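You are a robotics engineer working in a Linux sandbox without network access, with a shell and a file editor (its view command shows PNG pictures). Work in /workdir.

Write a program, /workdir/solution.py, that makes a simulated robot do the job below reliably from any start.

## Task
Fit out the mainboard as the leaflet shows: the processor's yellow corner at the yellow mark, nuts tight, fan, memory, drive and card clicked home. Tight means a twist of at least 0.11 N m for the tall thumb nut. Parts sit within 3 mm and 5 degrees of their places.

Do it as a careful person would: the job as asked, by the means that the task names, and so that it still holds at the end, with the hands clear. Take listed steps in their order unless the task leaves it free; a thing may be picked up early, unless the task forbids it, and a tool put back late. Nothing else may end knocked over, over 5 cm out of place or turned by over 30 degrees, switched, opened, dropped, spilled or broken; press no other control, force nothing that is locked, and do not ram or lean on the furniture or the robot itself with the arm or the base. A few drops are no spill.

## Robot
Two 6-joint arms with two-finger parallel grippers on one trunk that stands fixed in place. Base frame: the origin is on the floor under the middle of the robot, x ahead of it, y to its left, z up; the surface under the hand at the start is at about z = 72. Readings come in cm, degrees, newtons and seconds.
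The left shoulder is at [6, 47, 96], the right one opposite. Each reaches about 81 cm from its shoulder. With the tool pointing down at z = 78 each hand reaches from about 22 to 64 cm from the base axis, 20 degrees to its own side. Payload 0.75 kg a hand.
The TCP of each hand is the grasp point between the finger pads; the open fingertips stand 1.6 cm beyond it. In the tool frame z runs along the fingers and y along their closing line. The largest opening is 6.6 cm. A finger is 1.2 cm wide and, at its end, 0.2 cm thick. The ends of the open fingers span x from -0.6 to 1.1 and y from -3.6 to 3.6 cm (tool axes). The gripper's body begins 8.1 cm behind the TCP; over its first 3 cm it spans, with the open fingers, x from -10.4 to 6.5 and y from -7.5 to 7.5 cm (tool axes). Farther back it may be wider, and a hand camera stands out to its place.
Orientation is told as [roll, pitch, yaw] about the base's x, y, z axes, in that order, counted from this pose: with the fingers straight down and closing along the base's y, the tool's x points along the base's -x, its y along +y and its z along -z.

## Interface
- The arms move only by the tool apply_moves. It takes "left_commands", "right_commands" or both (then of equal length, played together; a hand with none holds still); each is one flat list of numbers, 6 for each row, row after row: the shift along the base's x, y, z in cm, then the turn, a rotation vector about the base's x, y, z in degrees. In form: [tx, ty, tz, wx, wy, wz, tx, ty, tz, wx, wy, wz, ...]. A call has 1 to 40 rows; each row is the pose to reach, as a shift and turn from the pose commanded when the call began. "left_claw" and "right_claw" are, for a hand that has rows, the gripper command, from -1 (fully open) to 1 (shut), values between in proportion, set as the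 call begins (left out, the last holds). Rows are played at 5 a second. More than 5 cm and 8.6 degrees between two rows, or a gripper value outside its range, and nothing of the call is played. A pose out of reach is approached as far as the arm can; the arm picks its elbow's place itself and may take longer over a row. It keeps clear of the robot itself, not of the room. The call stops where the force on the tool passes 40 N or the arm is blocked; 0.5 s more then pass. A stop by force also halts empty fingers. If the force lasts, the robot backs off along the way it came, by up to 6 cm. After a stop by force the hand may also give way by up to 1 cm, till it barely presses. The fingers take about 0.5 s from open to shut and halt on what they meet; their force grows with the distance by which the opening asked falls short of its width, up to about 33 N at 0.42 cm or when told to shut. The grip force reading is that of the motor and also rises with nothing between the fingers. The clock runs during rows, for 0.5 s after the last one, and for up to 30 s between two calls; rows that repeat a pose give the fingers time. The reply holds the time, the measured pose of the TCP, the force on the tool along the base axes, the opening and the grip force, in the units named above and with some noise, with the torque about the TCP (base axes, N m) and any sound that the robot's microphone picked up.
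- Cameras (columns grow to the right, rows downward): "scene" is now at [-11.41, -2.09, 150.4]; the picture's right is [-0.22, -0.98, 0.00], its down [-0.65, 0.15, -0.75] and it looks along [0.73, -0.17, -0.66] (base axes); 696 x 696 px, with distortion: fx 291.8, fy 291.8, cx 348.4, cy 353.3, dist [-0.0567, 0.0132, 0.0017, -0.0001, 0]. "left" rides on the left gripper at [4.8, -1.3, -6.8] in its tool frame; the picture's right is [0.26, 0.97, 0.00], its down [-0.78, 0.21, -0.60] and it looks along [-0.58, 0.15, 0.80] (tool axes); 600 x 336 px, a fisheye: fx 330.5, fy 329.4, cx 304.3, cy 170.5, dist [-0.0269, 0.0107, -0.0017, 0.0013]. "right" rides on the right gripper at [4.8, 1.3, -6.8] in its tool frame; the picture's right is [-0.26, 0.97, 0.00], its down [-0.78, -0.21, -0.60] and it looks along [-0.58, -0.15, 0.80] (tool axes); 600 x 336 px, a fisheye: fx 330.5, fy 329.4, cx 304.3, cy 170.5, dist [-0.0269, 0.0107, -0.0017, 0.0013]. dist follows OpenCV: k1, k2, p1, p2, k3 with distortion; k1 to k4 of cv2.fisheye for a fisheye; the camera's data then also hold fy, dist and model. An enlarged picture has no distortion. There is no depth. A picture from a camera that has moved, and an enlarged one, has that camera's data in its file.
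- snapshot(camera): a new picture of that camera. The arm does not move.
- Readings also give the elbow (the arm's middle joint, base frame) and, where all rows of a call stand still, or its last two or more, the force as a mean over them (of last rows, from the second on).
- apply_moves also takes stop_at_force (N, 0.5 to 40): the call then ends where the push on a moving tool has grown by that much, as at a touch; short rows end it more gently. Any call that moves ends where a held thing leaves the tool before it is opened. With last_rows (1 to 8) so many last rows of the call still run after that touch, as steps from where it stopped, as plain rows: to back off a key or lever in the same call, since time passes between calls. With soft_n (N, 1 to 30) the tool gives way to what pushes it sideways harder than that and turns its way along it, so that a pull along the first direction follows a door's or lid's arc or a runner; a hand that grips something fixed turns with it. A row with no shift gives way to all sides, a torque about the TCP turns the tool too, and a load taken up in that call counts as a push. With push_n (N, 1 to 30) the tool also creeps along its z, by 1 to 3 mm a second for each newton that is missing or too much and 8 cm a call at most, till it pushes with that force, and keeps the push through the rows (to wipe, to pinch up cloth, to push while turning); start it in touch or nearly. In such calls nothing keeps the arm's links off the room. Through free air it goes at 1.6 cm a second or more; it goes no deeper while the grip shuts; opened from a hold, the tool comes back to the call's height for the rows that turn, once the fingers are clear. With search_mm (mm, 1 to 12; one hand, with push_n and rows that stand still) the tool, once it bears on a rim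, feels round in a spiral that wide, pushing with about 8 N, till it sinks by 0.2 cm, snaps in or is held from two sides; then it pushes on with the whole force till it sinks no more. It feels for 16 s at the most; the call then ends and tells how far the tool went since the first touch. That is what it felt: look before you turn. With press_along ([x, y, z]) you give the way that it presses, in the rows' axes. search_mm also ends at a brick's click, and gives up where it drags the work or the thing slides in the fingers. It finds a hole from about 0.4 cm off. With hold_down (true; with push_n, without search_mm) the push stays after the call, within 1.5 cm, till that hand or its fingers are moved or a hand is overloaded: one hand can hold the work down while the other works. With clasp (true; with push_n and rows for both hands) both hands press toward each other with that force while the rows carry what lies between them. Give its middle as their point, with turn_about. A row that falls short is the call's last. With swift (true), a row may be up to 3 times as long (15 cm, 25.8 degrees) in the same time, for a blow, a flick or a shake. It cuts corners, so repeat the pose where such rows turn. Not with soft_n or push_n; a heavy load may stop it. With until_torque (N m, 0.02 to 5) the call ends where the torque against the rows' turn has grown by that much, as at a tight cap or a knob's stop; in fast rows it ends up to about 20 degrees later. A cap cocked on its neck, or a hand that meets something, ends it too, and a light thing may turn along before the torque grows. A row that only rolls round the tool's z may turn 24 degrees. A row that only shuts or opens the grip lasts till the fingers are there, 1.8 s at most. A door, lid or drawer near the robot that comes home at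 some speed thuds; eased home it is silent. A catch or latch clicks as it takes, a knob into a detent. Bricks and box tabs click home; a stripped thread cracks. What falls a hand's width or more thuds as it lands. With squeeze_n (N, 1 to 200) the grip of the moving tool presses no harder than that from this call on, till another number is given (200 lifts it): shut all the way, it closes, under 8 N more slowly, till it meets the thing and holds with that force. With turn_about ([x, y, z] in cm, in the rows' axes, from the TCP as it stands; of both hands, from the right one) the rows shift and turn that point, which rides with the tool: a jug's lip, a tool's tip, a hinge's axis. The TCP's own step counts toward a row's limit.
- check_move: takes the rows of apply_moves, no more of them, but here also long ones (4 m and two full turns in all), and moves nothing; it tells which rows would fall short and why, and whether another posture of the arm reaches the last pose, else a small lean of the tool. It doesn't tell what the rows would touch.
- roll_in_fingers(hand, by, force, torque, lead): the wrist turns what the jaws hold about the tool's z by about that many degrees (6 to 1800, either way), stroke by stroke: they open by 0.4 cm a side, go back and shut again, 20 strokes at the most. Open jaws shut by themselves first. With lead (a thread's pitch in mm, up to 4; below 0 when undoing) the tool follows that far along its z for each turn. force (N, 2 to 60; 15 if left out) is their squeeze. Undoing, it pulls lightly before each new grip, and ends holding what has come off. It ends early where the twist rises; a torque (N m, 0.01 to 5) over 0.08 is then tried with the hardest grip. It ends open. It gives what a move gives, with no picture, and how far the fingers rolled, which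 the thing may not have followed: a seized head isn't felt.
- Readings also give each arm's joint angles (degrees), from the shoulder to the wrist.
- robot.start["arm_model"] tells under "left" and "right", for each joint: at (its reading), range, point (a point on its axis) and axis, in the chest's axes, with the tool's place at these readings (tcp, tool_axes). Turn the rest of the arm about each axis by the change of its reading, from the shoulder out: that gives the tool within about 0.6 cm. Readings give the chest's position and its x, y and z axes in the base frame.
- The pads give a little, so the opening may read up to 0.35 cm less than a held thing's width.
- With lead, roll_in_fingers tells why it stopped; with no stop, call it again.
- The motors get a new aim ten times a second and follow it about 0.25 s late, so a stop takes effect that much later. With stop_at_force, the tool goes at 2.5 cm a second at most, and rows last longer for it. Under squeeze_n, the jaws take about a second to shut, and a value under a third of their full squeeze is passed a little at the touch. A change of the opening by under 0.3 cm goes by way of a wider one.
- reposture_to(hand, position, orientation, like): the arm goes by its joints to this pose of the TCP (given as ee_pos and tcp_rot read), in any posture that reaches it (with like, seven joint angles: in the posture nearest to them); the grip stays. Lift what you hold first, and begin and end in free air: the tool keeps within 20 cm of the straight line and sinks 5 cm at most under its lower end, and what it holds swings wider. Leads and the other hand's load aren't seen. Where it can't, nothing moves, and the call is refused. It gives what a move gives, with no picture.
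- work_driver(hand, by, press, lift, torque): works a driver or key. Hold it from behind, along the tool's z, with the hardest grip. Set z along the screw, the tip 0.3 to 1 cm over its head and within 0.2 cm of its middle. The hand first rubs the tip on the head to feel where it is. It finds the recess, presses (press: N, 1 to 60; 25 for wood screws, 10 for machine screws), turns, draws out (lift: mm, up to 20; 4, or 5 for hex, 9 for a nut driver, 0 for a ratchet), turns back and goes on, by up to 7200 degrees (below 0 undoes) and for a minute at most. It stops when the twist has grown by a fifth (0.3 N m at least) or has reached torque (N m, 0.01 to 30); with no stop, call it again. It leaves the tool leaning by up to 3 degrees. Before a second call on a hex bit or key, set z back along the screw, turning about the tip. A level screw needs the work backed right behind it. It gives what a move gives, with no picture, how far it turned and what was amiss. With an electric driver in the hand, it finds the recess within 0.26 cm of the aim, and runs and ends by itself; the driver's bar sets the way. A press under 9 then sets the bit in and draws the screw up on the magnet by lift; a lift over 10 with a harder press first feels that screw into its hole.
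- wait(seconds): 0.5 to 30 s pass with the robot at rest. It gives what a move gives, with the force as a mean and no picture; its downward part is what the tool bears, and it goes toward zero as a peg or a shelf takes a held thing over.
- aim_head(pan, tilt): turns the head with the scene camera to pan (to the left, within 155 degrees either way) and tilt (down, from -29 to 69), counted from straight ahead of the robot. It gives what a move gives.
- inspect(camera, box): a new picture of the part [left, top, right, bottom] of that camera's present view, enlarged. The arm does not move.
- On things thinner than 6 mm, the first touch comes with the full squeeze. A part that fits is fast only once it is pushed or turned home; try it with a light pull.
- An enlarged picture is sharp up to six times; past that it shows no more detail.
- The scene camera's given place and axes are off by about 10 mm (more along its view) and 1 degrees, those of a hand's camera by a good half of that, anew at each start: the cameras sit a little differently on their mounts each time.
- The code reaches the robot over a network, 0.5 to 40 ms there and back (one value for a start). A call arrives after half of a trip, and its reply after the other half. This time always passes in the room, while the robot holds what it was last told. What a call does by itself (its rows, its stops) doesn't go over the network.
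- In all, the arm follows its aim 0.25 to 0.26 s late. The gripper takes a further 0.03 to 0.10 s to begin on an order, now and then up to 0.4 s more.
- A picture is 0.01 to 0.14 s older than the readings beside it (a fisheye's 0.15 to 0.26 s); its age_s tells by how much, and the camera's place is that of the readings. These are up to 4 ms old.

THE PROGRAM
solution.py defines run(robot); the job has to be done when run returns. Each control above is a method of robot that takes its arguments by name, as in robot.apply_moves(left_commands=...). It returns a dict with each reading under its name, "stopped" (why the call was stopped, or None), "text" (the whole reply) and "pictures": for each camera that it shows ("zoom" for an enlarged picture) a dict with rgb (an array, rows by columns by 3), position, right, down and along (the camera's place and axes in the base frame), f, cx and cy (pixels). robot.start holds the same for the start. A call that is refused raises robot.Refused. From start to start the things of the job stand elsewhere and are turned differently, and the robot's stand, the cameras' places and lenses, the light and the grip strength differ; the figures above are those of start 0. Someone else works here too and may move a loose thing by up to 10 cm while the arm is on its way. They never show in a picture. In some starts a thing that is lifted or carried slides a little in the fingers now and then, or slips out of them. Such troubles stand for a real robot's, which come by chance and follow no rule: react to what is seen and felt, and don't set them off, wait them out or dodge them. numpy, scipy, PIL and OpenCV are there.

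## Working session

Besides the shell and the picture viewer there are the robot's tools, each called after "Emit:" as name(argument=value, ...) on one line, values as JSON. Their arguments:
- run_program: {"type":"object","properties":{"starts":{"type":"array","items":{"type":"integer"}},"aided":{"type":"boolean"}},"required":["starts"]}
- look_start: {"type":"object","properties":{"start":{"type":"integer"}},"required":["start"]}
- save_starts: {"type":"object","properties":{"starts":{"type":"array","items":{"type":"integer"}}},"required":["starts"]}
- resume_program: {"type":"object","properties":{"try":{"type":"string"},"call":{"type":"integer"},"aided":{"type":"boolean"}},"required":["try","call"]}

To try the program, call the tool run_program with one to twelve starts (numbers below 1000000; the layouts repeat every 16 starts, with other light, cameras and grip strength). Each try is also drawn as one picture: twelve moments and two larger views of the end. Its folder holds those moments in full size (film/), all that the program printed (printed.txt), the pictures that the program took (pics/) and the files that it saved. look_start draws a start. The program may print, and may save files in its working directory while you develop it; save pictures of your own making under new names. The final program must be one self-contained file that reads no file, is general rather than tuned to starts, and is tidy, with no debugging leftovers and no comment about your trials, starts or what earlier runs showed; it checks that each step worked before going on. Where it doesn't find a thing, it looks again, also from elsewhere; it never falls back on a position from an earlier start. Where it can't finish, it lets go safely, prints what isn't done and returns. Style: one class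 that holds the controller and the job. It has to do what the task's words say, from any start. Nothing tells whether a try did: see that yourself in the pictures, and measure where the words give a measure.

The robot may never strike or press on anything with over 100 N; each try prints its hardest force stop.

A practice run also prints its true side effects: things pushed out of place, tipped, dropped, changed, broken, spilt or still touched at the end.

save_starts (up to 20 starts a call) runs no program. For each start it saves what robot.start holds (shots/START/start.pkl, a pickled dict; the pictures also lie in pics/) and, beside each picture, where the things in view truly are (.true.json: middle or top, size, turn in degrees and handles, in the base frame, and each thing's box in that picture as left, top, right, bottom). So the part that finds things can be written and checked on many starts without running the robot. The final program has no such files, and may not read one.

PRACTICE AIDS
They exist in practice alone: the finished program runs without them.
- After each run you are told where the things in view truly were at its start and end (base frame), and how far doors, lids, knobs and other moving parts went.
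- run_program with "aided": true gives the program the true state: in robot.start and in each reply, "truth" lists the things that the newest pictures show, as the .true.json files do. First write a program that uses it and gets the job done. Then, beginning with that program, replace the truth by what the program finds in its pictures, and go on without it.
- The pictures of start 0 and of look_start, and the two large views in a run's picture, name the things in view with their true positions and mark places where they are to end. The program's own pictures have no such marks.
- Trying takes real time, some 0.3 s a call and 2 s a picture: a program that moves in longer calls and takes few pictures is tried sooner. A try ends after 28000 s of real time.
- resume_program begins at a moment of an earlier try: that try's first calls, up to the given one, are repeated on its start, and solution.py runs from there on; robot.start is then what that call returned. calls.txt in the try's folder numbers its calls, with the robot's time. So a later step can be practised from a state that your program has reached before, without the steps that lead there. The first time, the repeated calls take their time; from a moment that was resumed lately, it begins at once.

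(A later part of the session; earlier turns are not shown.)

```bash
cd /workdir; sed -n 232,316p src/g_handle.py; cat src/e_arm.py src/e_parts.py
```

```text
        self.sight(taker, thing, .15, 2)

    def bear_down(self, hand, to, force):
        """Lowers the held thing toward a pose and presses it down with about that force."""
        path, count = self.straight(hand, to @ inv(hand.held.grip), 2), int(force / 5) + 1
        tip = forward(hand.arm, path[-1])[0][:3, :3] @ TIP
        lead = (lever(tip) @ jacobian(hand.arm, path[-1]))[2] * -force / (100 * DEG * STIFFNESS)
        rows = self.lead_rows(hand, path, True)[0][:-3]
        rows += [rows[-1] + lead * (k + 1) / count for k in range(count)]
        self.press(hand, rows + rows[-1:] * 2)
        self.say('down', force, step_to(to, self.pose_of(hand.held)), self.reply[hand.side + '_force'])  #DEV

    def feel_in(self, hand, force):
        """Feels round for the place right under the held thing, and pushes it in."""
        down = inv(offset(hand.error[BASE]) @ self.base)[:3, :3] @ -Z
        self.press(hand, [hand.row] * 3, push_n=force, search_mm=4, press_along=down.tolist())

    def press(self, hand, rows, **options):
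        """Plays rows in touch with the mainboard."""
        self.command([(hand, rows)], **options)
        self.doubt_board(0.2 if options else 0.03)
        if not self.grips(hand):
            raise RuntimeError('the fingers lost their hold')

    def relax(self, hand):
        """Eases off till the arm is only just about to sink."""
        self.command([(hand, np.linspace(hand.row, self.aim_for(hand, hand.q, self.sinking(hand)), 4)[1:])])

    def line_up(self, hand, to, height):
        """Brings the held thing right above a pose; most exactly where it has to enter a place of some height."""
        thing = hand.held
        self.travel(hand, shifted(to, (height + 2) * Z) @ inv(thing.grip))
        self.sight(hand, thing, .08, 1, 3)
        self.come_down(hand, shifted(to, (height + 0.9) * Z) @ inv(thing.grip), thing.grip[:3, 3], (.4, .4, .6))
        self.sight(hand, thing, .06, .7, 2)
        if height:
            self.come_down(hand, shifted(to, (height + 0.25) * Z) @ inv(thing.grip), thing.grip[:3, 3], (.1, .1, .3))
        self.say('settled', step_to(shifted(to, (height + .25) * Z), self.pose_of(thing)))  #DEV

    def let_go(self, hand):
        thing = hand.held
        self.relax(hand)
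        thing.pose = self.pose_of(thing)
        self.set_load(hand, None)
        self.set_gap(hand, hand.grasp.gap)
        self.slide(hand, self.over(thing, self.tool(hand), 1))

    def sits(self, thing, goal, above=0.55):
        """Whether a thing is seen to be in its place, and above its seat by less than that share of its way in."""
        kind = thing.kind
        off = min((step_to(self.pose_of(thing) @ turn, goal) for turn in kind.turns), key=lambda step: abs(step[5]))
        if np.hypot(*off[:2]) < 2: self.say('sits', off)  #DEV
        return (np.hypot(*off[:2]) < min(0.55 * kind.entry, 0.3) and off[2] < above * kind.entry
                and np.hypot(*off[3:5]) < (6 if kind.screws else 3.5) and (abs(off[5]) < 3 or kind.screws))

    def click_home(self, hand, goal):
        """Presses the held thing down ever harder till it is heard to snap in; it feels for its place if it stays high."""
        thing = hand.held
        for force in (8, 15, 22):
            feel = force == 15 and not thing.caught and self.pose_of(thing)[2, 3] > goal[2, 3] + 0.15
            if feel:
                self.feel_in(hand, 10)
            if feel or not thing.caught:
                here = self.pose_of(thing)
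                self.bear_down(hand, shifted(here, min(goal[2, 3] - here[2, 3], 0) * Z), force)
        return thing.caught

    def lay_in(self, hand, goal):
        """Sees whether the held thing is in its place; one that has far to go in feels for the place if it isn't."""
        thing = hand.held
        for feel in (thing.kind.entry > 1, False):
            self.relax(hand)
            self.sight(hand, thing, .08, 1, 3)
            if self.sits(thing, goal, 0.85) or not feel:
                return self.sits(thing, goal, 0.85)
            self.feel_in(hand, 6)

    def put(self, hand, move):
        """Sets the held thing down as planned; after tries that failed, a little to one side or another."""
        thing, kind = move.thing, move.thing.kind
        aim = shifted(move.to, place(pose(turn=137 * thing.tries * Z), 0.04 * min(thing.tries, 3) * X))
        thing.tries += move.last
        self.line_up(hand, aim, kind.entry * move.last)
        checkpoint(self, 'lined')  #DEV
        self.bear_down(hand, aim, 1)

# ---------------------------------------------------------------- the arms' kinematics

DOWN = np.diag([-1.0, 1.0, -1.0])
JOINTS = [0, 1, 3, 4, 5, 6]


def arm_of(model, chest):
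    """An arm's joint axes, ranges and link lengths, from the robot's description of it."""
    points, axes = place(chest, np.array(model['point'])[JOINTS]), unit(np.array(model['axis'])[JOINTS]) @ chest[:3, :3].T
    at, tool = np.array(model['at'])[JOINTS], chest @ pose(model['tcp'], np.transpose(model['tool_axes']))
    upper, fore = points[2] - points[1], points[4] - points[2]
    return Record(shoulder=points[1], sense=np.sign(axes[0, 2]), range=np.array(model['range'])[JOINTS],
                  upper=np.linalg.norm(upper), fore=np.linalg.norm(fore), hand=np.linalg.norm(tool[:3, 3] - points[4]),
                  crank=np.arccos(unit(upper) @ unit(fore)) / DEG - at[2])


def forward(arm, q):
    """The tool's pose at joint angles q, and the joints' places and axes."""
    s = arm.sense
    links = [(0, s * Z, q[0]), (0, Y, q[1] - arm.crank), (arm.upper, Y, q[2] + arm.crank),
             (0, s * Z, q[3]), (arm.fore, Y, q[4]), (0, s * Z, q[5])]
    T, points, axes = pose(arm.shoulder), [], []
    for length, axis, angle in links:
        T = T @ pose(length * Z, axis * angle)
        points.append(T[:3, 3])
        axes.append(T[:3, :3] @ axis)
    return T @ pose(arm.hand * Z), np.array(points), np.array(axes)


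def jacobian(arm, q):
    """The tool's step (cm, degrees) for a degree of each joint."""
    T, points, axes = forward(arm, q)
    return np.r_[np.cross(axes, T[:3, 3] - points).T * DEG, axes.T]


def inverse(arm, T, offsets=0):
    """Joint readings for tool poses (elbow up), and by how many degrees they stay clear of limits and full stretch."""
    wrist = T[..., :3, 3] - arm.hand * T[..., :3, 2] - arm.shoulder
    out, up = np.hypot(wrist[..., 0], wrist[..., 1]), wrist[..., 2]
    fold = (out ** 2 + up ** 2 - arm.upper ** 2 - arm.fore ** 2) / (2 * arm.upper * arm.fore)
    bend = np.arccos(fold.clip(-1, 1))
    swing = np.arctan2(wrist[..., 1], wrist[..., 0])
    lean = np.arctan2(out, up) - np.arctan2(arm.fore * np.sin(bend), arm.upper + arm.fore * np.cos(bend))
    fore = Rotation.from_euler('ZY', np.stack([swing, lean + bend], -1).reshape(-1, 2)).as_matrix()
    rest = np.swapaxes(fore, 1, 2).reshape(*swing.shape, 3, 3) @ T[..., :3, :3]
    q = np.stack([arm.sense * swing, lean + arm.crank * DEG, bend - arm.crank * DEG,
                  arm.sense * np.arctan2(rest[..., 1, 2], rest[..., 0, 2]), np.arccos(rest[..., 2, 2].clip(-1, 1)),
                  arm.sense * np.arctan2(rest[..., 2, 1], -rest[..., 2, 0])], -1) / DEG - offsets
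    room = np.minimum(q - arm.range[:, 0], arm.range[:, 1] - q).min(-1)
    trunk = np.linalg.norm((wrist + arm.shoulder)[..., :2], axis=-1)
    room = np.minimum.reduce([room, bend / DEG - 8 - 100 * (fold - 1).clip(0), q[..., 4] - 12, 100 - np.abs(q[..., 3]),
                              3 * (trunk - 21)])
    return q, room


def approach(tool):
    """The axes by which a tool comes to a thing: across its closing line, along that line, and up at right angles to it."""
    up = unit(Z - tool[:3, 1] * tool[2, 1])
    return np.c_[np.cross(tool[:3, 1], up), tool[:3, 1], up]


# ---------------------------------------------------------------- how the parts are held, and where they go

# A nut goes down its stud by so much. It surely runs free for so many degrees, and is surely down after so many.
SCREW_TRAVEL, RUNS_FREE, IS_DOWN, TIGHT = .43, 2220, 2900, .11
NUT_GAP, PINCH, SHORT = 2.3, np.array([.15, 0, 1.15]), 20


def pinches(tip, closing, width, most, approach=-Z, cost=0.0, aside=()):
    """Tool poses in a part's frame, pitched about the closing line, with the fingertips' lowest corner at tip or aside of it."""
    found = []
    for y in (closing, -closing):
        for pitch in np.arange(-most, most + 1, 5):
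            z = place(pose(turn=y * pitch), approach)
            turn = np.c_[np.cross(y, z), y, z]
            at = np.array(tip) - approach * 0.5 * abs(np.sin(pitch * DEG)) - turn @ TIP
            for shift in (0, *aside, *np.negative(aside)):
                found.append(Record(pose=pose(at + shift * np.cross(y, approach), turn), width=width,
                                    pitch=pitch, shift=shift,  #DEV
                                    gap=min(OPEN, width + 1.2), cost=cost + (pitch / 20) ** 2 + (shift / 1.5) ** 2))
    return found


def nut_pinches():
    """Tool poses round a nut's head. Those cost more in which the head hides the nut's foot from the camera."""
    return [Record(pose=pose(3.1 * Z, pitch * Y) @ pose(turn=DOWN) @ pose(.35 * Z - TIP), width=1.6, gap=2.8,
                   pitch=pitch, shift=0,  #DEV
                   cost=min((pitch / 20) ** 2, 8) + 8 * (5 < pitch < 55)) for pitch in range(-115, 116, 5)]


def lying_nut_pinches():
    """Tool poses for a nut that lies where there is little room: narrowly round its head or its stem, or end to end."""
    return [Record(pose=pose(height * Z, side * pitch * Y) @ pose(turn=DOWN) @ pose(depth * Z - TIP), width=width, gap=width + .6,
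                   pitch=side * pitch, shift=height,  #DEV
                   cost=15) for height, width, depth in ((3.1, 1.6, .3), (1.8, .9, .25), (.9, .9, .25))
            for side in (1, -1) for pitch in (50, 70, 90, 110)] + pinches((-.2, 0, 1.9), Z, 3.8, 30, -X, cost=10)


def part(name, solids, turns, home, places, entry, weight, grasps, lying=(), clicks=False, screws=False, skew=0, loans=()):
    """A kind of part. It looks the same after each of `turns` turns, and meets its place `entry` above the seat.

    It may also rest in the `lying` turns, and may be taken askew by `skew` degrees, as the fingers set it straight.
    The `loans` are grasps by which one hand holds it while the other takes it anew."""
    form = shape(solids)
    grasps = [g for g in grasps if apart(form, np.eye(4), place(g.pose, gripper_points(min(OPEN, g.width + 1)))) > 0.1]
    tilted = [(pose(turn=15 * axis) @ pose(turn=turn))[:3, :3] for turn in (0 * Z, *lying) for axis in (X, -X, Y, -Y)]
    return Record(name=name, form=form, skin=skin(form), grasps=grasps, places=[pose(at) for at in places], clicks=clicks,
                  turns=np.array([pose(turn=360 * k / turns * Z) for k in range(turns)]), home=home,
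                  rests=[([0 * Z], 360 / turns), (lying, 360), (tilted, 360)], entry=entry, weight=weight, skew=skew,
                  lying=lying, screws=screws, stands=bool(home[1, 3] > 0), loans=loans)


def parts():
    """The kinds of parts, in the leaflet's order."""
    seat, slots = np.array([*SOCKET, BOARD_TOP + .4]), BOARD_TOP + .2
    cooler, pedestal = seat + .45 * Z, pose((*PEDESTAL, KIT_TOP + 1))

    def both(tip, width, most, **more):
        return pinches(tip, X, width, most, **more) + pinches(tip, Y, width, most, **more)

    return [
        part('processor', processor(), 1, pedestal, [seat], .3, .3, both((0, 0, 0), 3.75, 35), skew=20),
        part('heatsink', heatsink(), 2, pedestal, [cooler], 1.35, 2, both((0, 0, 1), 5.64, 45, aside=[1.4]), skew=15),
        part('nut', nut(), 24, pedestal, [cooler + (x, y, .45 + SCREW_TRAVEL) for x, y in square(*STUDS)], .5, .3,
             nut_pinches() + lying_nut_pinches(), [82 * Y], screws=True),
        part('fan', fan(), 4, pedestal, [cooler + 2.4 * Z], .5, .3, pinches((0, 0, .3), Y, 5, 40), clicks=True, skew=25),
        part('stick', stick(), 1, pose((*STICK_HOLDERS[0], KIT_TOP), -90 * Z), [(*at, slots) for at in MEMORY_SLOTS], .6, .3,
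             pinches((0, 0, 2.2), Y, .7, 30, aside=[1.6])
             + [g for k in (1, -1) for g in pinches((0, .25 * k, 1.8), Z, 3.6, 35, k * Y, aside=[1.6, 3.2])],
             [90 * X, -90 * X], True, loans=[g for k in (1, -1) for g in pinches((4.6 * k, 0, 2), Y, .7, 10, -k * X)]),
        part('drive', drive(), 1, pose((*DRIVE_HOLDER, KIT_TOP)), [(*DRIVE_PORT, slots)], .6, .1,
             pinches((0, 0, 2.2), X, .8, 30) + pinches((0, 0, 2.2), Y, 2.6, 55, cost=.5)
             + [g for k in (1, -1) for g in pinches((.3 * k, 0, 1.4), Y, 2.6, 25, k * X, cost=3)]
             + [g for k in (1, -1) for g in pinches((.3 * k, 0, 1.8), Z, 3.6, 25, k * X, cost=6)], [90 * Y], True,
             loans=[g for k in (1, -1) for z in (1.3, 3) for g in pinches((0, .2 * k, z), X, .8, 10, k * Y)]),
        part('card', card(), 1, pose((*CARD_HOLDER, KIT_TOP)), [(*CARD_SLOT, slots)], .6, 1.5,
             pinches((-.7, 0, 4.4), X, 1.55, 30, aside=[1.6, 3]) + pinches((-.55, 0, 3.1), Z, 6.2, 35, -X, aside=[1.6, 3])
             + pinches((-.3, 0, 3.6), Z, 4.66, 35, X, aside=[1.6, 3]), [-90 * Y, 90 * Y], True,
             loans=pinches((-.7, -4.2, 3.4), X, 1.55, 10, Y))]
```

```bash
cd /workdir; cat src/f_class.py
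```

```text
# ---------------------------------------------------------------- the controller and the job

# What keeps the joints from their aims: their sag and their dead bands (degrees), the arm's weight and a load (N).
LAG = np.r_[0, -.7, np.zeros(4), .14, 1.2, .3, .08, .16, .11, 4, 0]
LAG_DOUBT = np.r_[.03, .5, .3, .3, .3, .05, .04, .15, .07, .04, .05, .04, 2, 0]
LAG_DRIFT = np.r_[.04, .35, .2, .2, .2, .05, .02, .12, .04, .02, .02, .02, 0, 0]
LAG_NOISE = np.array([.07, .2, .12, .12, .12, .15])
LOAD = 13
STIFFNESS = np.array([3.2, 4.5, 4.5, 1, 1, .3])
ROLL_FRICTION = .03
DETOUR = 4
# What is unknown of each arm: its base's pose, its joints' zeros, its camera's mount, a rest that varies with posture,
# and how the mainboard has slid since it was last seen.
BASE, ZEROS, MOUNT_ERROR, REST, SLIDE = (slice(k, k + 6) for k in range(0, 30, 6))
ERRORS = np.r_[1.2, 1.2, 1.2, .2, .2, 1.2, 1.5, 1, 1, 3, 2, 3, .4, .4, .8, .6, .6, .6, .07, .07, .07, .2, .2, .2, [.001] * 6]


class Fitter:
    """Fits out the mainboard. It works in the mainboard's frame, and learns each arm's errors from its pictures."""

    def __init__(self, robot):
        self.robot, self.reply = robot, robot.start
        self.scene, self.base, self.kit_pose, self.move = None, np.eye(4), np.eye(4), None
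        self.board, self.kit, self.room = shape(mainboard()), shape(kit_board()), shape(surroundings(), 50)
        self.bulk = shape([box(9.55, 11.45, (0, BOARD_TOP), GREEN)], 50)
        self.kinds = parts()
        self.things = [Record(kind=kind, form=kind.form, pose=None if k or kind.stands else kind.home, near=kind.home[:3, 3],
                              grip=None, done=False, caught=False, missed=[], tries=0, turned=0, at_most=0)
                       for kind in self.kinds for k in range(len(kind.places))]
        chest = pose(self.reply['chest position'], np.transpose(self.reply['chest axes']))
        self.left, self.right = self.hands = [self.new_hand(side, chest) for side in ('left', 'right')]

    def new_hand(self, side, chest):
        arm, camera = arm_of(self.reply['arm_model'][side], chest), view_of(self.reply['pictures'][side])
        tool = self.read_tool(side)
        return Record(side=side, arm=arm, camera=camera, mount=inv(tool) @ camera.pose, aim=tool,
                      q=inverse(arm, tool)[0], row=None, lag=LAG.copy(), lag_doubt=np.diag(LAG_DOUBT ** 2),
                      gap=OPEN, grasp=None, held=None, source=None, error=0 * ERRORS, doubt=np.diag(ERRORS ** 2),
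                      seen_at=np.zeros(6))

    @property
    def bench(self):
        return [(self.board, np.eye(4)), (self.kit, self.kit_pose)]

    # ------------------------------------------------------------ where the hands are

    def read_tool(self, side):
        turn = Rotation.from_euler('xyz', self.reply[side + '_tcp_rot'], degrees=True).as_matrix()
        return pose(self.reply[side + '_ee_pos'], turn @ DOWN)

    def tool(self, hand, q=None, error=None):
        """The true pose of the tool at the given (or present) joint readings."""
        q, error = hand.q if q is None else q, hand.error if error is None else error
        return offset(error[BASE] + error[SLIDE]) @ self.base @ nudge(forward(hand.arm, q + error[ZEROS])[0], error[REST])

    def joints(self, hand, T):
        """The joint readings at which the tool truly is at T, and the room that the arm has there."""
        flange = nudge(inv(offset(hand.error[BASE]) @ self.base) @ T, -hand.error[REST])
        return inverse(hand.arm, flange, hand.error[ZEROS])

    def eye(self, hand, error=None):
        """The pose of the hand's camera in the tool's frame."""
        return hand.mount @ offset((hand.error if error is None else error)[MOUNT_ERROR])

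    # ------------------------------------------------------------ moving

    def spaced(self, hand, path, scale):
        """Rows of joint aims, with more put in where a step would be too long."""
        rows = []
        for start, end in zip([hand.row, *path], path):
            step = step_to(forward(hand.arm, end)[0], forward(hand.arm, start)[0]) / scale
            rows.extend(np.linspace(start, end, int(max(np.linalg.norm(step[:3]) / 4.7, np.linalg.norm(step[3:]) / 8.3)) + 2)[1:])
        return rows

    def command(self, paths, **options):
        """Plays rows of joint aims for one hand or both; tells why they were stopped, if they were."""
        paths = [(hand, self.spaced(hand, path, 3 if 'swift' in options else 1)) for hand, path in paths]
        length = max(len(path) for _, path in paths)
        for first in range(0, length, 40):
            for hand, path in paths:
                aims = [forward(hand.arm, path[min(k, len(path) - 1)])[0] for k in range(first, min(first + 40, length))]
                options[hand.side + '_commands'] = np.ravel([step_to(T, hand.aim) for T in aims]).tolist()
                options[hand.side + '_claw'] = 1 - 2 * hand.gap / OPEN
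                hand.aim, hand.row = aims[-1], path[-1]
            self.take_in(self.robot.apply_moves(**options))
            stopped = self.reply['stopped'] or 'out of reach' in self.reply['text'] and 'out of reach'
            if stopped or 'push_n' in options:
                for hand, _ in paths:
                    self.take_over(hand, self.sinking(hand) if 'push_n' in options else 0)
            if stopped:
                return stopped

    def take_in(self, reply):
        self.reply = reply
        for hand in self.hands:
            q = np.array(reply[hand.side + '_joint angles'])[JOINTS]
            rest = reply[hand.side + '_ee_pos'] - forward(hand.arm, q)[0][:3, 3]
            hand.q = q + np.linalg.pinv(jacobian(hand.arm, q)[:3], 0.15) @ rest
        for sound in re.findall('snap|pop', reply['text'].partition('heard:')[2]):
            self.hear(caught=sound == 'snap')

    def hear(self, caught):
        """Notes that the part in its place next to a hand has clicked home, or has come undone."""
        tips = np.array([place(self.tool(hand), TIP) for hand in self.hands])
        suspects = [thing for thing in self.things if thing.kind.clicks and thing.caught != caught
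                    and any(self.occupies(thing, goal) for goal in thing.kind.places)]
        if suspects:
            thing = min(suspects, key=lambda thing: np.linalg.norm(place(self.pose_of(thing), thing.kind.skin)[:, None] - tips, axis=2).min())
            thing.caught, thing.done = caught, thing.done and caught
            self.say('HEARD', thing.kind.name, caught)  #DEV

    def take_over(self, hand, heading=0):
        """Sets the commanded pose anew, to the one at which the arm rests where it is."""
        hand.row = self.aim_for(hand, hand.q, heading)
        before = hand.q  #DEV
        hand.aim = forward(hand.arm, hand.row)[0]
        turn = Rotation.from_matrix(hand.aim[:3, :3] @ DOWN).as_euler('xyz', degrees=True)
        self.take_in(self.robot.reposture_to(hand=hand.side, position=hand.aim[:3, 3].tolist(), orientation=turn.tolist(),
                                             like=self.reply[hand.side + '_joint angles']))
        self.say('took over', hand.q - before)  #DEV

    def lag_terms(self, hand, q, heading):
        """How each cause of lag adds to the lead that the joints need at q, going the way of heading."""
        lift = jacobian(hand.arm, q)[2] / (100 * DEG * STIFFNESS)
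        return np.c_[np.eye(6), np.diag(heading * np.ones(6)), lift, lift]

    def aim_for(self, hand, q, heading=0):
        return q + self.lag_terms(hand, q, heading) @ hand.lag

    def headings(self, hand, path):
        """Which way each joint turns at each row of a path; less than 1 where it hardly moves."""
        steps = np.diff([hand.q, *path], axis=0)
        return np.sign(steps) * (np.abs(steps).sum(0) / 0.1).clip(0, 1)

    def sinking(self, hand):
        return self.headings(hand, [self.joints(hand, shifted(self.tool(hand), -0.5 * Z))[0]])[0]

    def lead_rows(self, hand, path, exact):
        """Rows that draw the joints along a path in spite of their lag; exact ones take up the slack first."""
        headings = self.headings(hand, path)
        rows = [self.aim_for(hand, q, heading) for q, heading in zip(path, headings)]
        before = [self.aim_for(hand, hand.q, headings[0])] * exact
        return before + rows + rows[-1:] * 3, headings[-1]

    def follow(self, hand, path, exact=False):
        """Moves through free air along joint rows, comes to rest with the joints unloaded, and learns their lag."""
        rows, heading = self.lead_rows(hand, path, exact)
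        drift = np.abs(path[-1] - hand.q).max() / 60 + 0.01
        stopped = self.command([(hand, rows + [self.aim_for(hand, path[-1])])])
        if stopped or (self.tool(hand) - self.tool(hand, path[-1]))[2, 3] > 1.8:
            raise RuntimeError(stopped or 'something is in the way')
        hand.lag_doubt += np.diag(LAG_DRIFT ** 2) * drift
        terms = self.lag_terms(hand, path[-1], heading)
        noise = np.diag((LAG_NOISE * (1 if exact else 2)) ** 2 + 100 * (np.abs(heading) < 1))
        miss, weight = path[-1] - hand.q, inv(terms @ hand.lag_doubt @ terms.T + noise)
        gain = hand.lag_doubt @ terms.T @ weight / max(miss @ weight @ miss / 12, 1)
        hand.lag = hand.lag + gain @ miss
        hand.lag_doubt = hand.lag_doubt - gain @ terms @ hand.lag_doubt
        self.say('    follow', int(exact), len(path), 'miss', place(self.tool(hand), TIP) - place(self.tool(hand, path[-1]), TIP), 'dq', hand.q - path[-1], heading.round(1), 'lag', hand.lag[[1, 2, 3, 4, 7, 8, 12]])  #DEV

    def straight(self, hand, goal, speed, start=None):
        """Joint rows for a straight line of the tool, at a speed in cm a second."""
        start = self.tool(hand) if start is None else start
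        step = step_to(goal, start)
        count = int(max(np.linalg.norm(step[:3]) * 5 / speed, np.linalg.norm(step[3:]) / 6)) + 1
        return self.joints(hand, np.array([nudge(start, step * (k + 1) / count) for k in range(count)]))[0]

    def slide(self, hand, goal, speed=4):
        return self.follow(hand, self.straight(hand, goal, speed), exact=speed < 10)

    def come_down(self, hand, goal, point, within):
        """Lowers the tool to a pose, again if need be, till a point of it is within bounds along the axes of approach."""
        axes = approach(goal)
        for _ in range(4):
            if (self.tool(hand) - goal)[:3, 3] @ axes[:, 2] < 0.2:
                self.slide(hand, shifted(goal, 0.7 * axes[:, 2]))
            self.slide(hand, goal)
            miss = np.linalg.norm((place(goal, point) - place(self.tool(hand), point)) @ axes / within)
            if miss < 1:
                break
        return miss

    def sweep(self, hand, start, end):
        """Joint rows between two postures, as few as the limits on a row allow."""
        for count in range(int(np.abs(end - start).max() / 12) + 1, 200):
            path = np.linspace(start, end, count + 1)
            poses = [forward(hand.arm, q)[0] for q in path]
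            steps = np.array([step_to(b, a) for a, b in zip(poses, poses[1:])])
            if np.linalg.norm(steps[:, :3], axis=1).max() < 3.2 and np.linalg.norm(steps[:, 3:], axis=1).max() < 7:
                return path[1:]

    def standing(self, but=None):
        """The shapes and poses of all that stands on the table."""
        return self.bench + [(thing.form, thing.pose) for thing in self.things if thing.pose is not None and thing is not but]

    def clearance(self, points, but=None, wide=1.0):
        return min(distance(self.room, self.kit_pose, points, min(wide, 1.5)), distance(self.bulk, np.eye(4), points),
                   *(distance(form, T, points, wide) for form, T in self.standing(but)))

    def body(self, hand):
        """Points on the gripper and on what it holds, in the tool's frame."""
        points = gripper_points(self.opening(hand))
        return points if hand.held is None else np.r_[points, place(hand.held.grip, hand.held.kind.skin)]

    def raised(self, hand, T, rise):
        """T raised, and drawn toward the shoulder as far as the arm needs."""
        inward, ways = unit((place(self.base, hand.arm.shoulder) - T[:3, 3]) * [1, 1, 0]), np.arange(0, 15, .25)
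        tries = np.array([shifted(T, max(rise, 0) * Z + way * inward) for way in ways])
        room = np.minimum(self.joints(hand, tries)[1], min(self.joints(hand, T)[1], 10))
        return tries[np.argmax(room + 9 * room.clip(None, 0) - ways)]

    def route(self, hand, goal):
        """Joint rows to a pose, as low as keeps the gripper and its load clear on the way."""
        start, body, best = self.tool(hand), self.body(hand), None

        def room(path):
            return min((self.clearance(place(self.tool(hand, q), body), wide=2.5) for q in path), default=3)

        least = np.clip(0.8 * room([hand.q, self.joints(hand, goal)[0]]), 0.05, 1.2)
        for level in sorted({T[2, 3] + rise for T in (start, goal) for rise in (0, 3, 6, 10, 15)}):
            up, over = (self.raised(hand, T, level - T[2, 3]) for T in (start, goal))
            ends = self.joints(hand, np.array([up, over]))[0]
            rise = list(self.straight(hand, up, 12)) if level > start[2, 3] else []
            fall = list(self.straight(hand, goal, 12, over)) if level > goal[2, 3] else []
            across = list(self.sweep(hand, *ends))
            clear = min(room([ends[0], *across]) - 1.2, room(rise + fall[:-1]) - least)
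            if best is None or clear > best[0]:
                best = clear, np.array(rise + across + fall)
            if clear >= 0:
                break
        return best[1]

    def parking(self, hand):
        return self.base @ pose(hand.arm.shoulder + [19, 0, 4], DOWN)

    def park(self, *hands):
        self.command([(hand, self.route(hand, self.parking(hand))) for hand in hands])

    def travel(self, hand, goal):
        """Goes to a pose in free air, after the other hand has made room."""
        other = self.other(hand)
        if other.held is None and np.linalg.norm(step_to(self.tool(other), self.parking(other))[:3]) > 8:
            self.park(other)
        return self.follow(hand, self.route(hand, goal))

    def other(self, hand):
        return self.left if hand is self.right else self.right

    # ------------------------------------------------------------ seeing

    def picture(self, hand, points=None):
        """A picture from a hand's camera, enlarged about the given points, with the camera's pose as known."""
        hand.camera.pose = self.tool(hand) @ self.eye(hand)
        if points is None:
            view = view_of(self.robot.snapshot(camera=hand.side)['pictures'][hand.side])
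        else:
            view = view_of(self.robot.inspect(camera=hand.side, box=frame(hand.camera, points))['pictures']['zoom'])
        view.pose, view.gain = hand.camera.pose, hand.camera.gain
        return view

    def learn(self, hand, where, find):
        """Corrects the arm's errors from a shape that is found in a picture, and whose pose there depends on them."""
        prior = where(hand.error)
        slopes = np.transpose([step_to(where(hand.error + 0.01 * e), prior) / 0.01 for e in np.eye(len(ERRORS))])
        cov = slopes @ hand.doubt @ slopes.T + spread(0.01, 0.05)
        found = find(prior, cov)
        self.say('learn', round(found.support, 2), round(found.seen), step_to(found.pose, prior))  #DEV
        if found.support < 0.5:
            return False
        gain = hand.doubt @ slopes.T @ inv(cov)
        for _ in range(3):
            hand.error = hand.error + gain @ step_to(found.pose, where(hand.error)) * 0.97
        hand.doubt = hand.doubt - gain @ (cov - found.cov) @ gain.T
        return True

    def find_fingers(self, hand, views):
        """Learns how the camera sits on the hand from the pose of the open fingers that suits all the views best."""
        jaws, backdrop = shape(fingers(OPEN)), [(shape([box(500, 500, (60, 61), WHITE)], 1000), np.eye(4))]
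        for view in views:
            view.pose = hand.mount

        def find(prior, cov):
            guesses = [fit(view, jaws, prior, cov, backdrop, 6).pose for view in views]
            rounds = [[refine(view, jaws, guess, prior, cov, backdrop, (3, 2)) for view in views] for guess in guesses]
            return max(max(rounds, key=lambda fits: sum(f.support for f in fits)), key=lambda f: f.support)

        return self.learn(hand, lambda error: hand.mount @ inv(self.eye(hand, error)), find)

    def look(self, hand, points=None):
        """Takes a picture and, if the mainboard is in it, sharpens what is known of the hand's pose."""
        view = self.picture(hand, points)
        kept = np.exp(-np.abs(hand.q - hand.seen_at).max() / 25 - 0.05)
        fading = np.ones(len(ERRORS))
        fading[REST] = kept
        hand.error, hand.seen_at = hand.error * fading, hand.q
        hand.doubt = hand.doubt * np.outer(fading, fading) + np.diag((1 - fading ** 2) * ERRORS ** 2)
        jaws, view.placed = shape(fingers(self.opening(hand))), False
        view.jaws = jaws, self.tool(hand)
        others = self.in_the_way(view)
        edges = outline(view, self.board, np.eye(4), others, count=200)
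        if (np.abs(edges.points[:, :2]).max(1) < 11).sum() * edges.gap > 1000:
            for _ in range(2):
                view.placed = self.learn(hand, lambda error: view.pose @ inv(self.tool(hand, None, error) @ self.eye(hand, error)),
                                         lambda prior, cov: fit(view, self.board, prior, cov, others))
                if view.placed:
                    self.follow_board(hand)
                    break
                hand.doubt[REST, REST] += spread(0.3, 1)
        view.pose = hand.camera.pose = self.tool(hand) @ self.eye(hand)
        view.jaws = jaws, self.tool(hand)
        balance(view, self.bench, self.in_the_way(view))
        hand.camera.gain = view.gain
        return view

    def doubt_board(self, shift):
        """Allows for the mainboard having slid by about so much."""
        for hand in self.hands:
            hand.doubt[SLIDE, SLIDE] += spread((1, 1, 0), (0, 0, 3)) * shift ** 2

    def follow_board(self, hand):
        """Takes over the slide of the mainboard that a hand has seen: in its frame, all else has moved."""
        slide, other = offset(hand.error[SLIDE]), self.other(hand)
        self.base, self.kit_pose, self.scene.pose = (slide @ T for T in (self.base, self.kit_pose, self.scene.pose))
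        for thing in self.things:
            if thing.pose is not None and (np.abs(thing.pose[:2, 3]) > self.board.high[1, :2]).any():
                thing.pose = slide @ thing.pose
        if np.abs(hand.error[SLIDE]).max() > .1: self.say('SLID', hand.error[SLIDE], step_to(self.kit_pose, np.eye(4)))  #DEV
        hand.error[SLIDE], left = 0, np.ones(len(ERRORS))
        left[SLIDE] = np.sqrt(np.diag(hand.doubt) / np.diag(other.doubt))[SLIDE].clip(0, 1)
        other.doubt = other.doubt * np.outer(left, left)

    def vantage(self, hand, target, away, twist=0):
        """A pose from which the hand's camera sees a point from about so far away, or None."""
        eye, out = self.eye(hand)[:3, 3], target - place(self.base, hand.arm.shoulder)
        poses, costs = [], []
        for lean in (0, 15, 30, 45):
            for roll in (0, -30, 30, -60, 60):
                turn = pose(turn=np.arctan2(out[1], out[0]) / DEG * Z) @ pose(turn=-lean * Y) @ pose(turn=DOWN)
                turn = turn @ pose(turn=(twist + roll) * Z)
                for extra in (0, 4, 8, 14):
                    poses.append(shifted(turn, target - place(turn, eye + unit(TIP + X - eye) * (away + extra))))
                    costs.append(lean / 30 + abs(roll) / 30 + extra / 4)
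        costs, body = costs + self.reach_cost(hand, np.array(poses)), self.body(hand)
        return next((poses[k] for k in np.argsort(costs)
                     if np.isfinite(costs[k]) and self.clearance(place(poses[k], body)) > 2.9), None)

    def calibrate(self, hand):
        """Looks at the fingers, and at the mainboard from several sides, till the arm's errors are known."""
        views, seen = [view_of(self.robot.start['pictures'][hand.side]), self.picture(hand)], 0
        for twist, away in ((-50, 24), (50, 19), (0, 21), (-80, 20), (80, 23)):
            self.travel(hand, self.vantage(hand, BOARD_TOP * Z, away, twist))
            if views and self.find_fingers(hand, views + [self.picture(hand)]):
                views = []
            seen += not views and self.look(hand).placed
            if seen == 2:
                return
        raise RuntimeError(f"the {hand.side} camera doesn't find the mainboard")

    def opening(self, hand):
        return hand.gap if hand.held is None else self.reply[hand.side + '_finger_gap']

    def holder(self, thing):
        return next((hand for hand in self.hands if hand.held is thing), None)

    def pose_of(self, thing):
        holder = self.holder(thing)
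        return thing.pose if holder is None else self.tool(holder) @ thing.grip

    def occupies(self, thing, goal):
        return self.pose_of(thing) is not None and np.linalg.norm((self.pose_of(thing) - goal)[:3, 3]) < 1.2

    def in_the_way(self, view, but=None):
        """The shapes that may hide something in a view."""
        found = [(thing.form, self.pose_of(thing)) for thing in self.things if thing is not but]
        found += [(shape(gripper(self.opening(hand)), 9), self.tool(hand)) for hand in self.hands
                  if hand.held and view.pose is not hand.camera.pose]
        found = [(form, T) for form, T in found
                 if T is not None and in_picture(view, project(view, place(T, form.corners)), -20).any()]
        return found + ([view.jaws] if view.jaws else [])

    # ------------------------------------------------------------ finding the mainboard and the parts

    def scene_view(self, middle):
        """An enlarged picture from the head of the region round a point."""
        box = frame(self.scene, middle + [(x, y, z) for x, y in square(16, 17) for z in (-1, 3)])
        view = view_of(self.robot.inspect(camera='scene', box=box)['pictures']['zoom'])
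        view.pose, view.gain, view.middle = self.scene.pose, self.scene.gain, middle
        return view

    def find_board(self):
        """Sets up the mainboard's frame from the head's pictures, and gives the pictures."""
        for pan in (None, 0, -25, 25):
            if pan is not None:
                self.take_in(self.robot.aim_head(pan=pan, tilt=50))
            self.scene = view_of(self.robot.snapshot(camera='scene')['pictures']['scene'])
            found = search(self.scene, self.board, [0 * Z], 360, np.array([45, 0, TABLE + KIT_TOP]), 40)
            self.say('board', found.score)  #DEV
            if found.score > 0.15:
                break
        else:
            raise RuntimeError("the mainboard isn't in sight")
        given, bench, cov, views = self.scene.pose, shape(mainboard() + kit_board()), spread(1, 1.5), []
        for middle in REGIONS:
            self.scene.pose = inv(found.pose) @ self.scene.pose
            views.append(self.scene_view(middle))
            found = fit(views[-1], bench, np.eye(4), cov)
            cov = found.cov
        self.scene.pose = inv(found.pose) @ self.scene.pose
        level = pose(turn=step_to(given, self.scene.pose)[5] * Z)
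        ray = -place(level, self.scene.pose[:3, 3])
        self.base = inv(shifted(level, given[:3, 3] + ray * (TABLE - given[2, 3]) / ray[2]))
        for view in views:
            view.pose = self.scene.pose
        return views

    def lookouts(self, near, views):
        """Ever more pictures in which a thing may be: the given ones, one round where it was, and some from the hands."""
        yield from sorted(views, key=lambda view: np.linalg.norm(view.middle - near))
        yield self.scene_view(near)
        for middle in (near, *(region - 6 * X for region in REGIONS)):
            hand = min(self.hands, key=lambda hand: np.linalg.norm(place(self.base, hand.arm.shoulder) - middle))
            hand.gap, outlook = OPEN, self.vantage(hand, middle, 32)
            if outlook is not None:
                self.travel(hand, outlook)
                yield Record(**vars(self.look(hand)), middle=middle)

    def come_to_rest(self, thing, T, view):
        """Settles how far from the camera a thing is: it stands in a holder or in its place, or rests on what is under it."""
        ray = place(T, thing.form.centre) - view.pose[:3, 3]
        for seat in (*(place(self.kit_pose, (*at, KIT_TOP)) for at in HOLDERS), *(goal[:3, 3] for goal in thing.kind.places)):
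            low = shifted(T, ray * (seat[2] - T[2, 3]) / ray[2])
            if T[2, 2] > 0.98 and np.linalg.norm(low[:3, 3] - seat) < 0.6:
                return pose(low[:3, 3], step_to(T, np.eye(4))[5] * Z) if T[2, 2] > 0.99 else low
        return lower_along(thing.form, T, ray, height_map(self.standing(thing)))

    def credible(self, thing, found):
        """Whether a find is good enough; it must be better where a hand has looked for the thing in vain."""
        return found.score > 0.1 and found.score > (0.1 if found.support > 0.8 else 0.2) + 0.05 * sum(
            np.linalg.norm(place(found.pose, thing.form.centre) - spot) < 2.5 for spot in thing.missed)

    def find(self, thing, views):
        """Looks for a thing in one picture after another."""
        for view in self.lookouts(thing.near, views):
            for turns, period in thing.kind.rests:
                found = search(view, thing.form, turns, period, view.middle, 20, self.in_the_way(view, thing))
                self.say('search', thing.kind.name, view.middle, len(turns), round(float(found.score), 2))  #DEV
                if self.credible(thing, found):
                    thing.pose = self.come_to_rest(thing, found.pose, view)
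                    self.say('found', thing.pose[:3, 3], step_to(thing.pose, np.eye(4))[3:])  #DEV
                    return
        raise RuntimeError(f"a {thing.kind.name} isn't in sight")

    def survey(self, views):
        """Finds the parts that have yet to be fitted, and checks those that were found before."""
        for view in views:
            balance(view, self.bench, self.in_the_way(view))
        self.scene.gain = views[0].gain
        loose = [thing for thing in self.things if not thing.done]
        for thing in loose:
            if thing.pose is not None:
                thing.near = np.r_[thing.pose[:2, 3], KIT_TOP]
                view = min(views, key=lambda view: np.linalg.norm(view.middle - thing.near))
                found = judge(view, thing.form, thing.pose, spread(0.4, 1), spread(0.6, 8), self.in_the_way(view, thing))
                self.say('check', thing.kind.name, round(float(found.score), 2))  #DEV
                if self.credible(thing, found):
                    thing.pose = self.come_to_rest(thing, found.pose, view)
                elif found.score < 0.11 or self.move is None or thing is self.move.thing:
                    thing.pose = None
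        for thing in loose:
            if thing.pose is None:
                self.find(thing, views)
```

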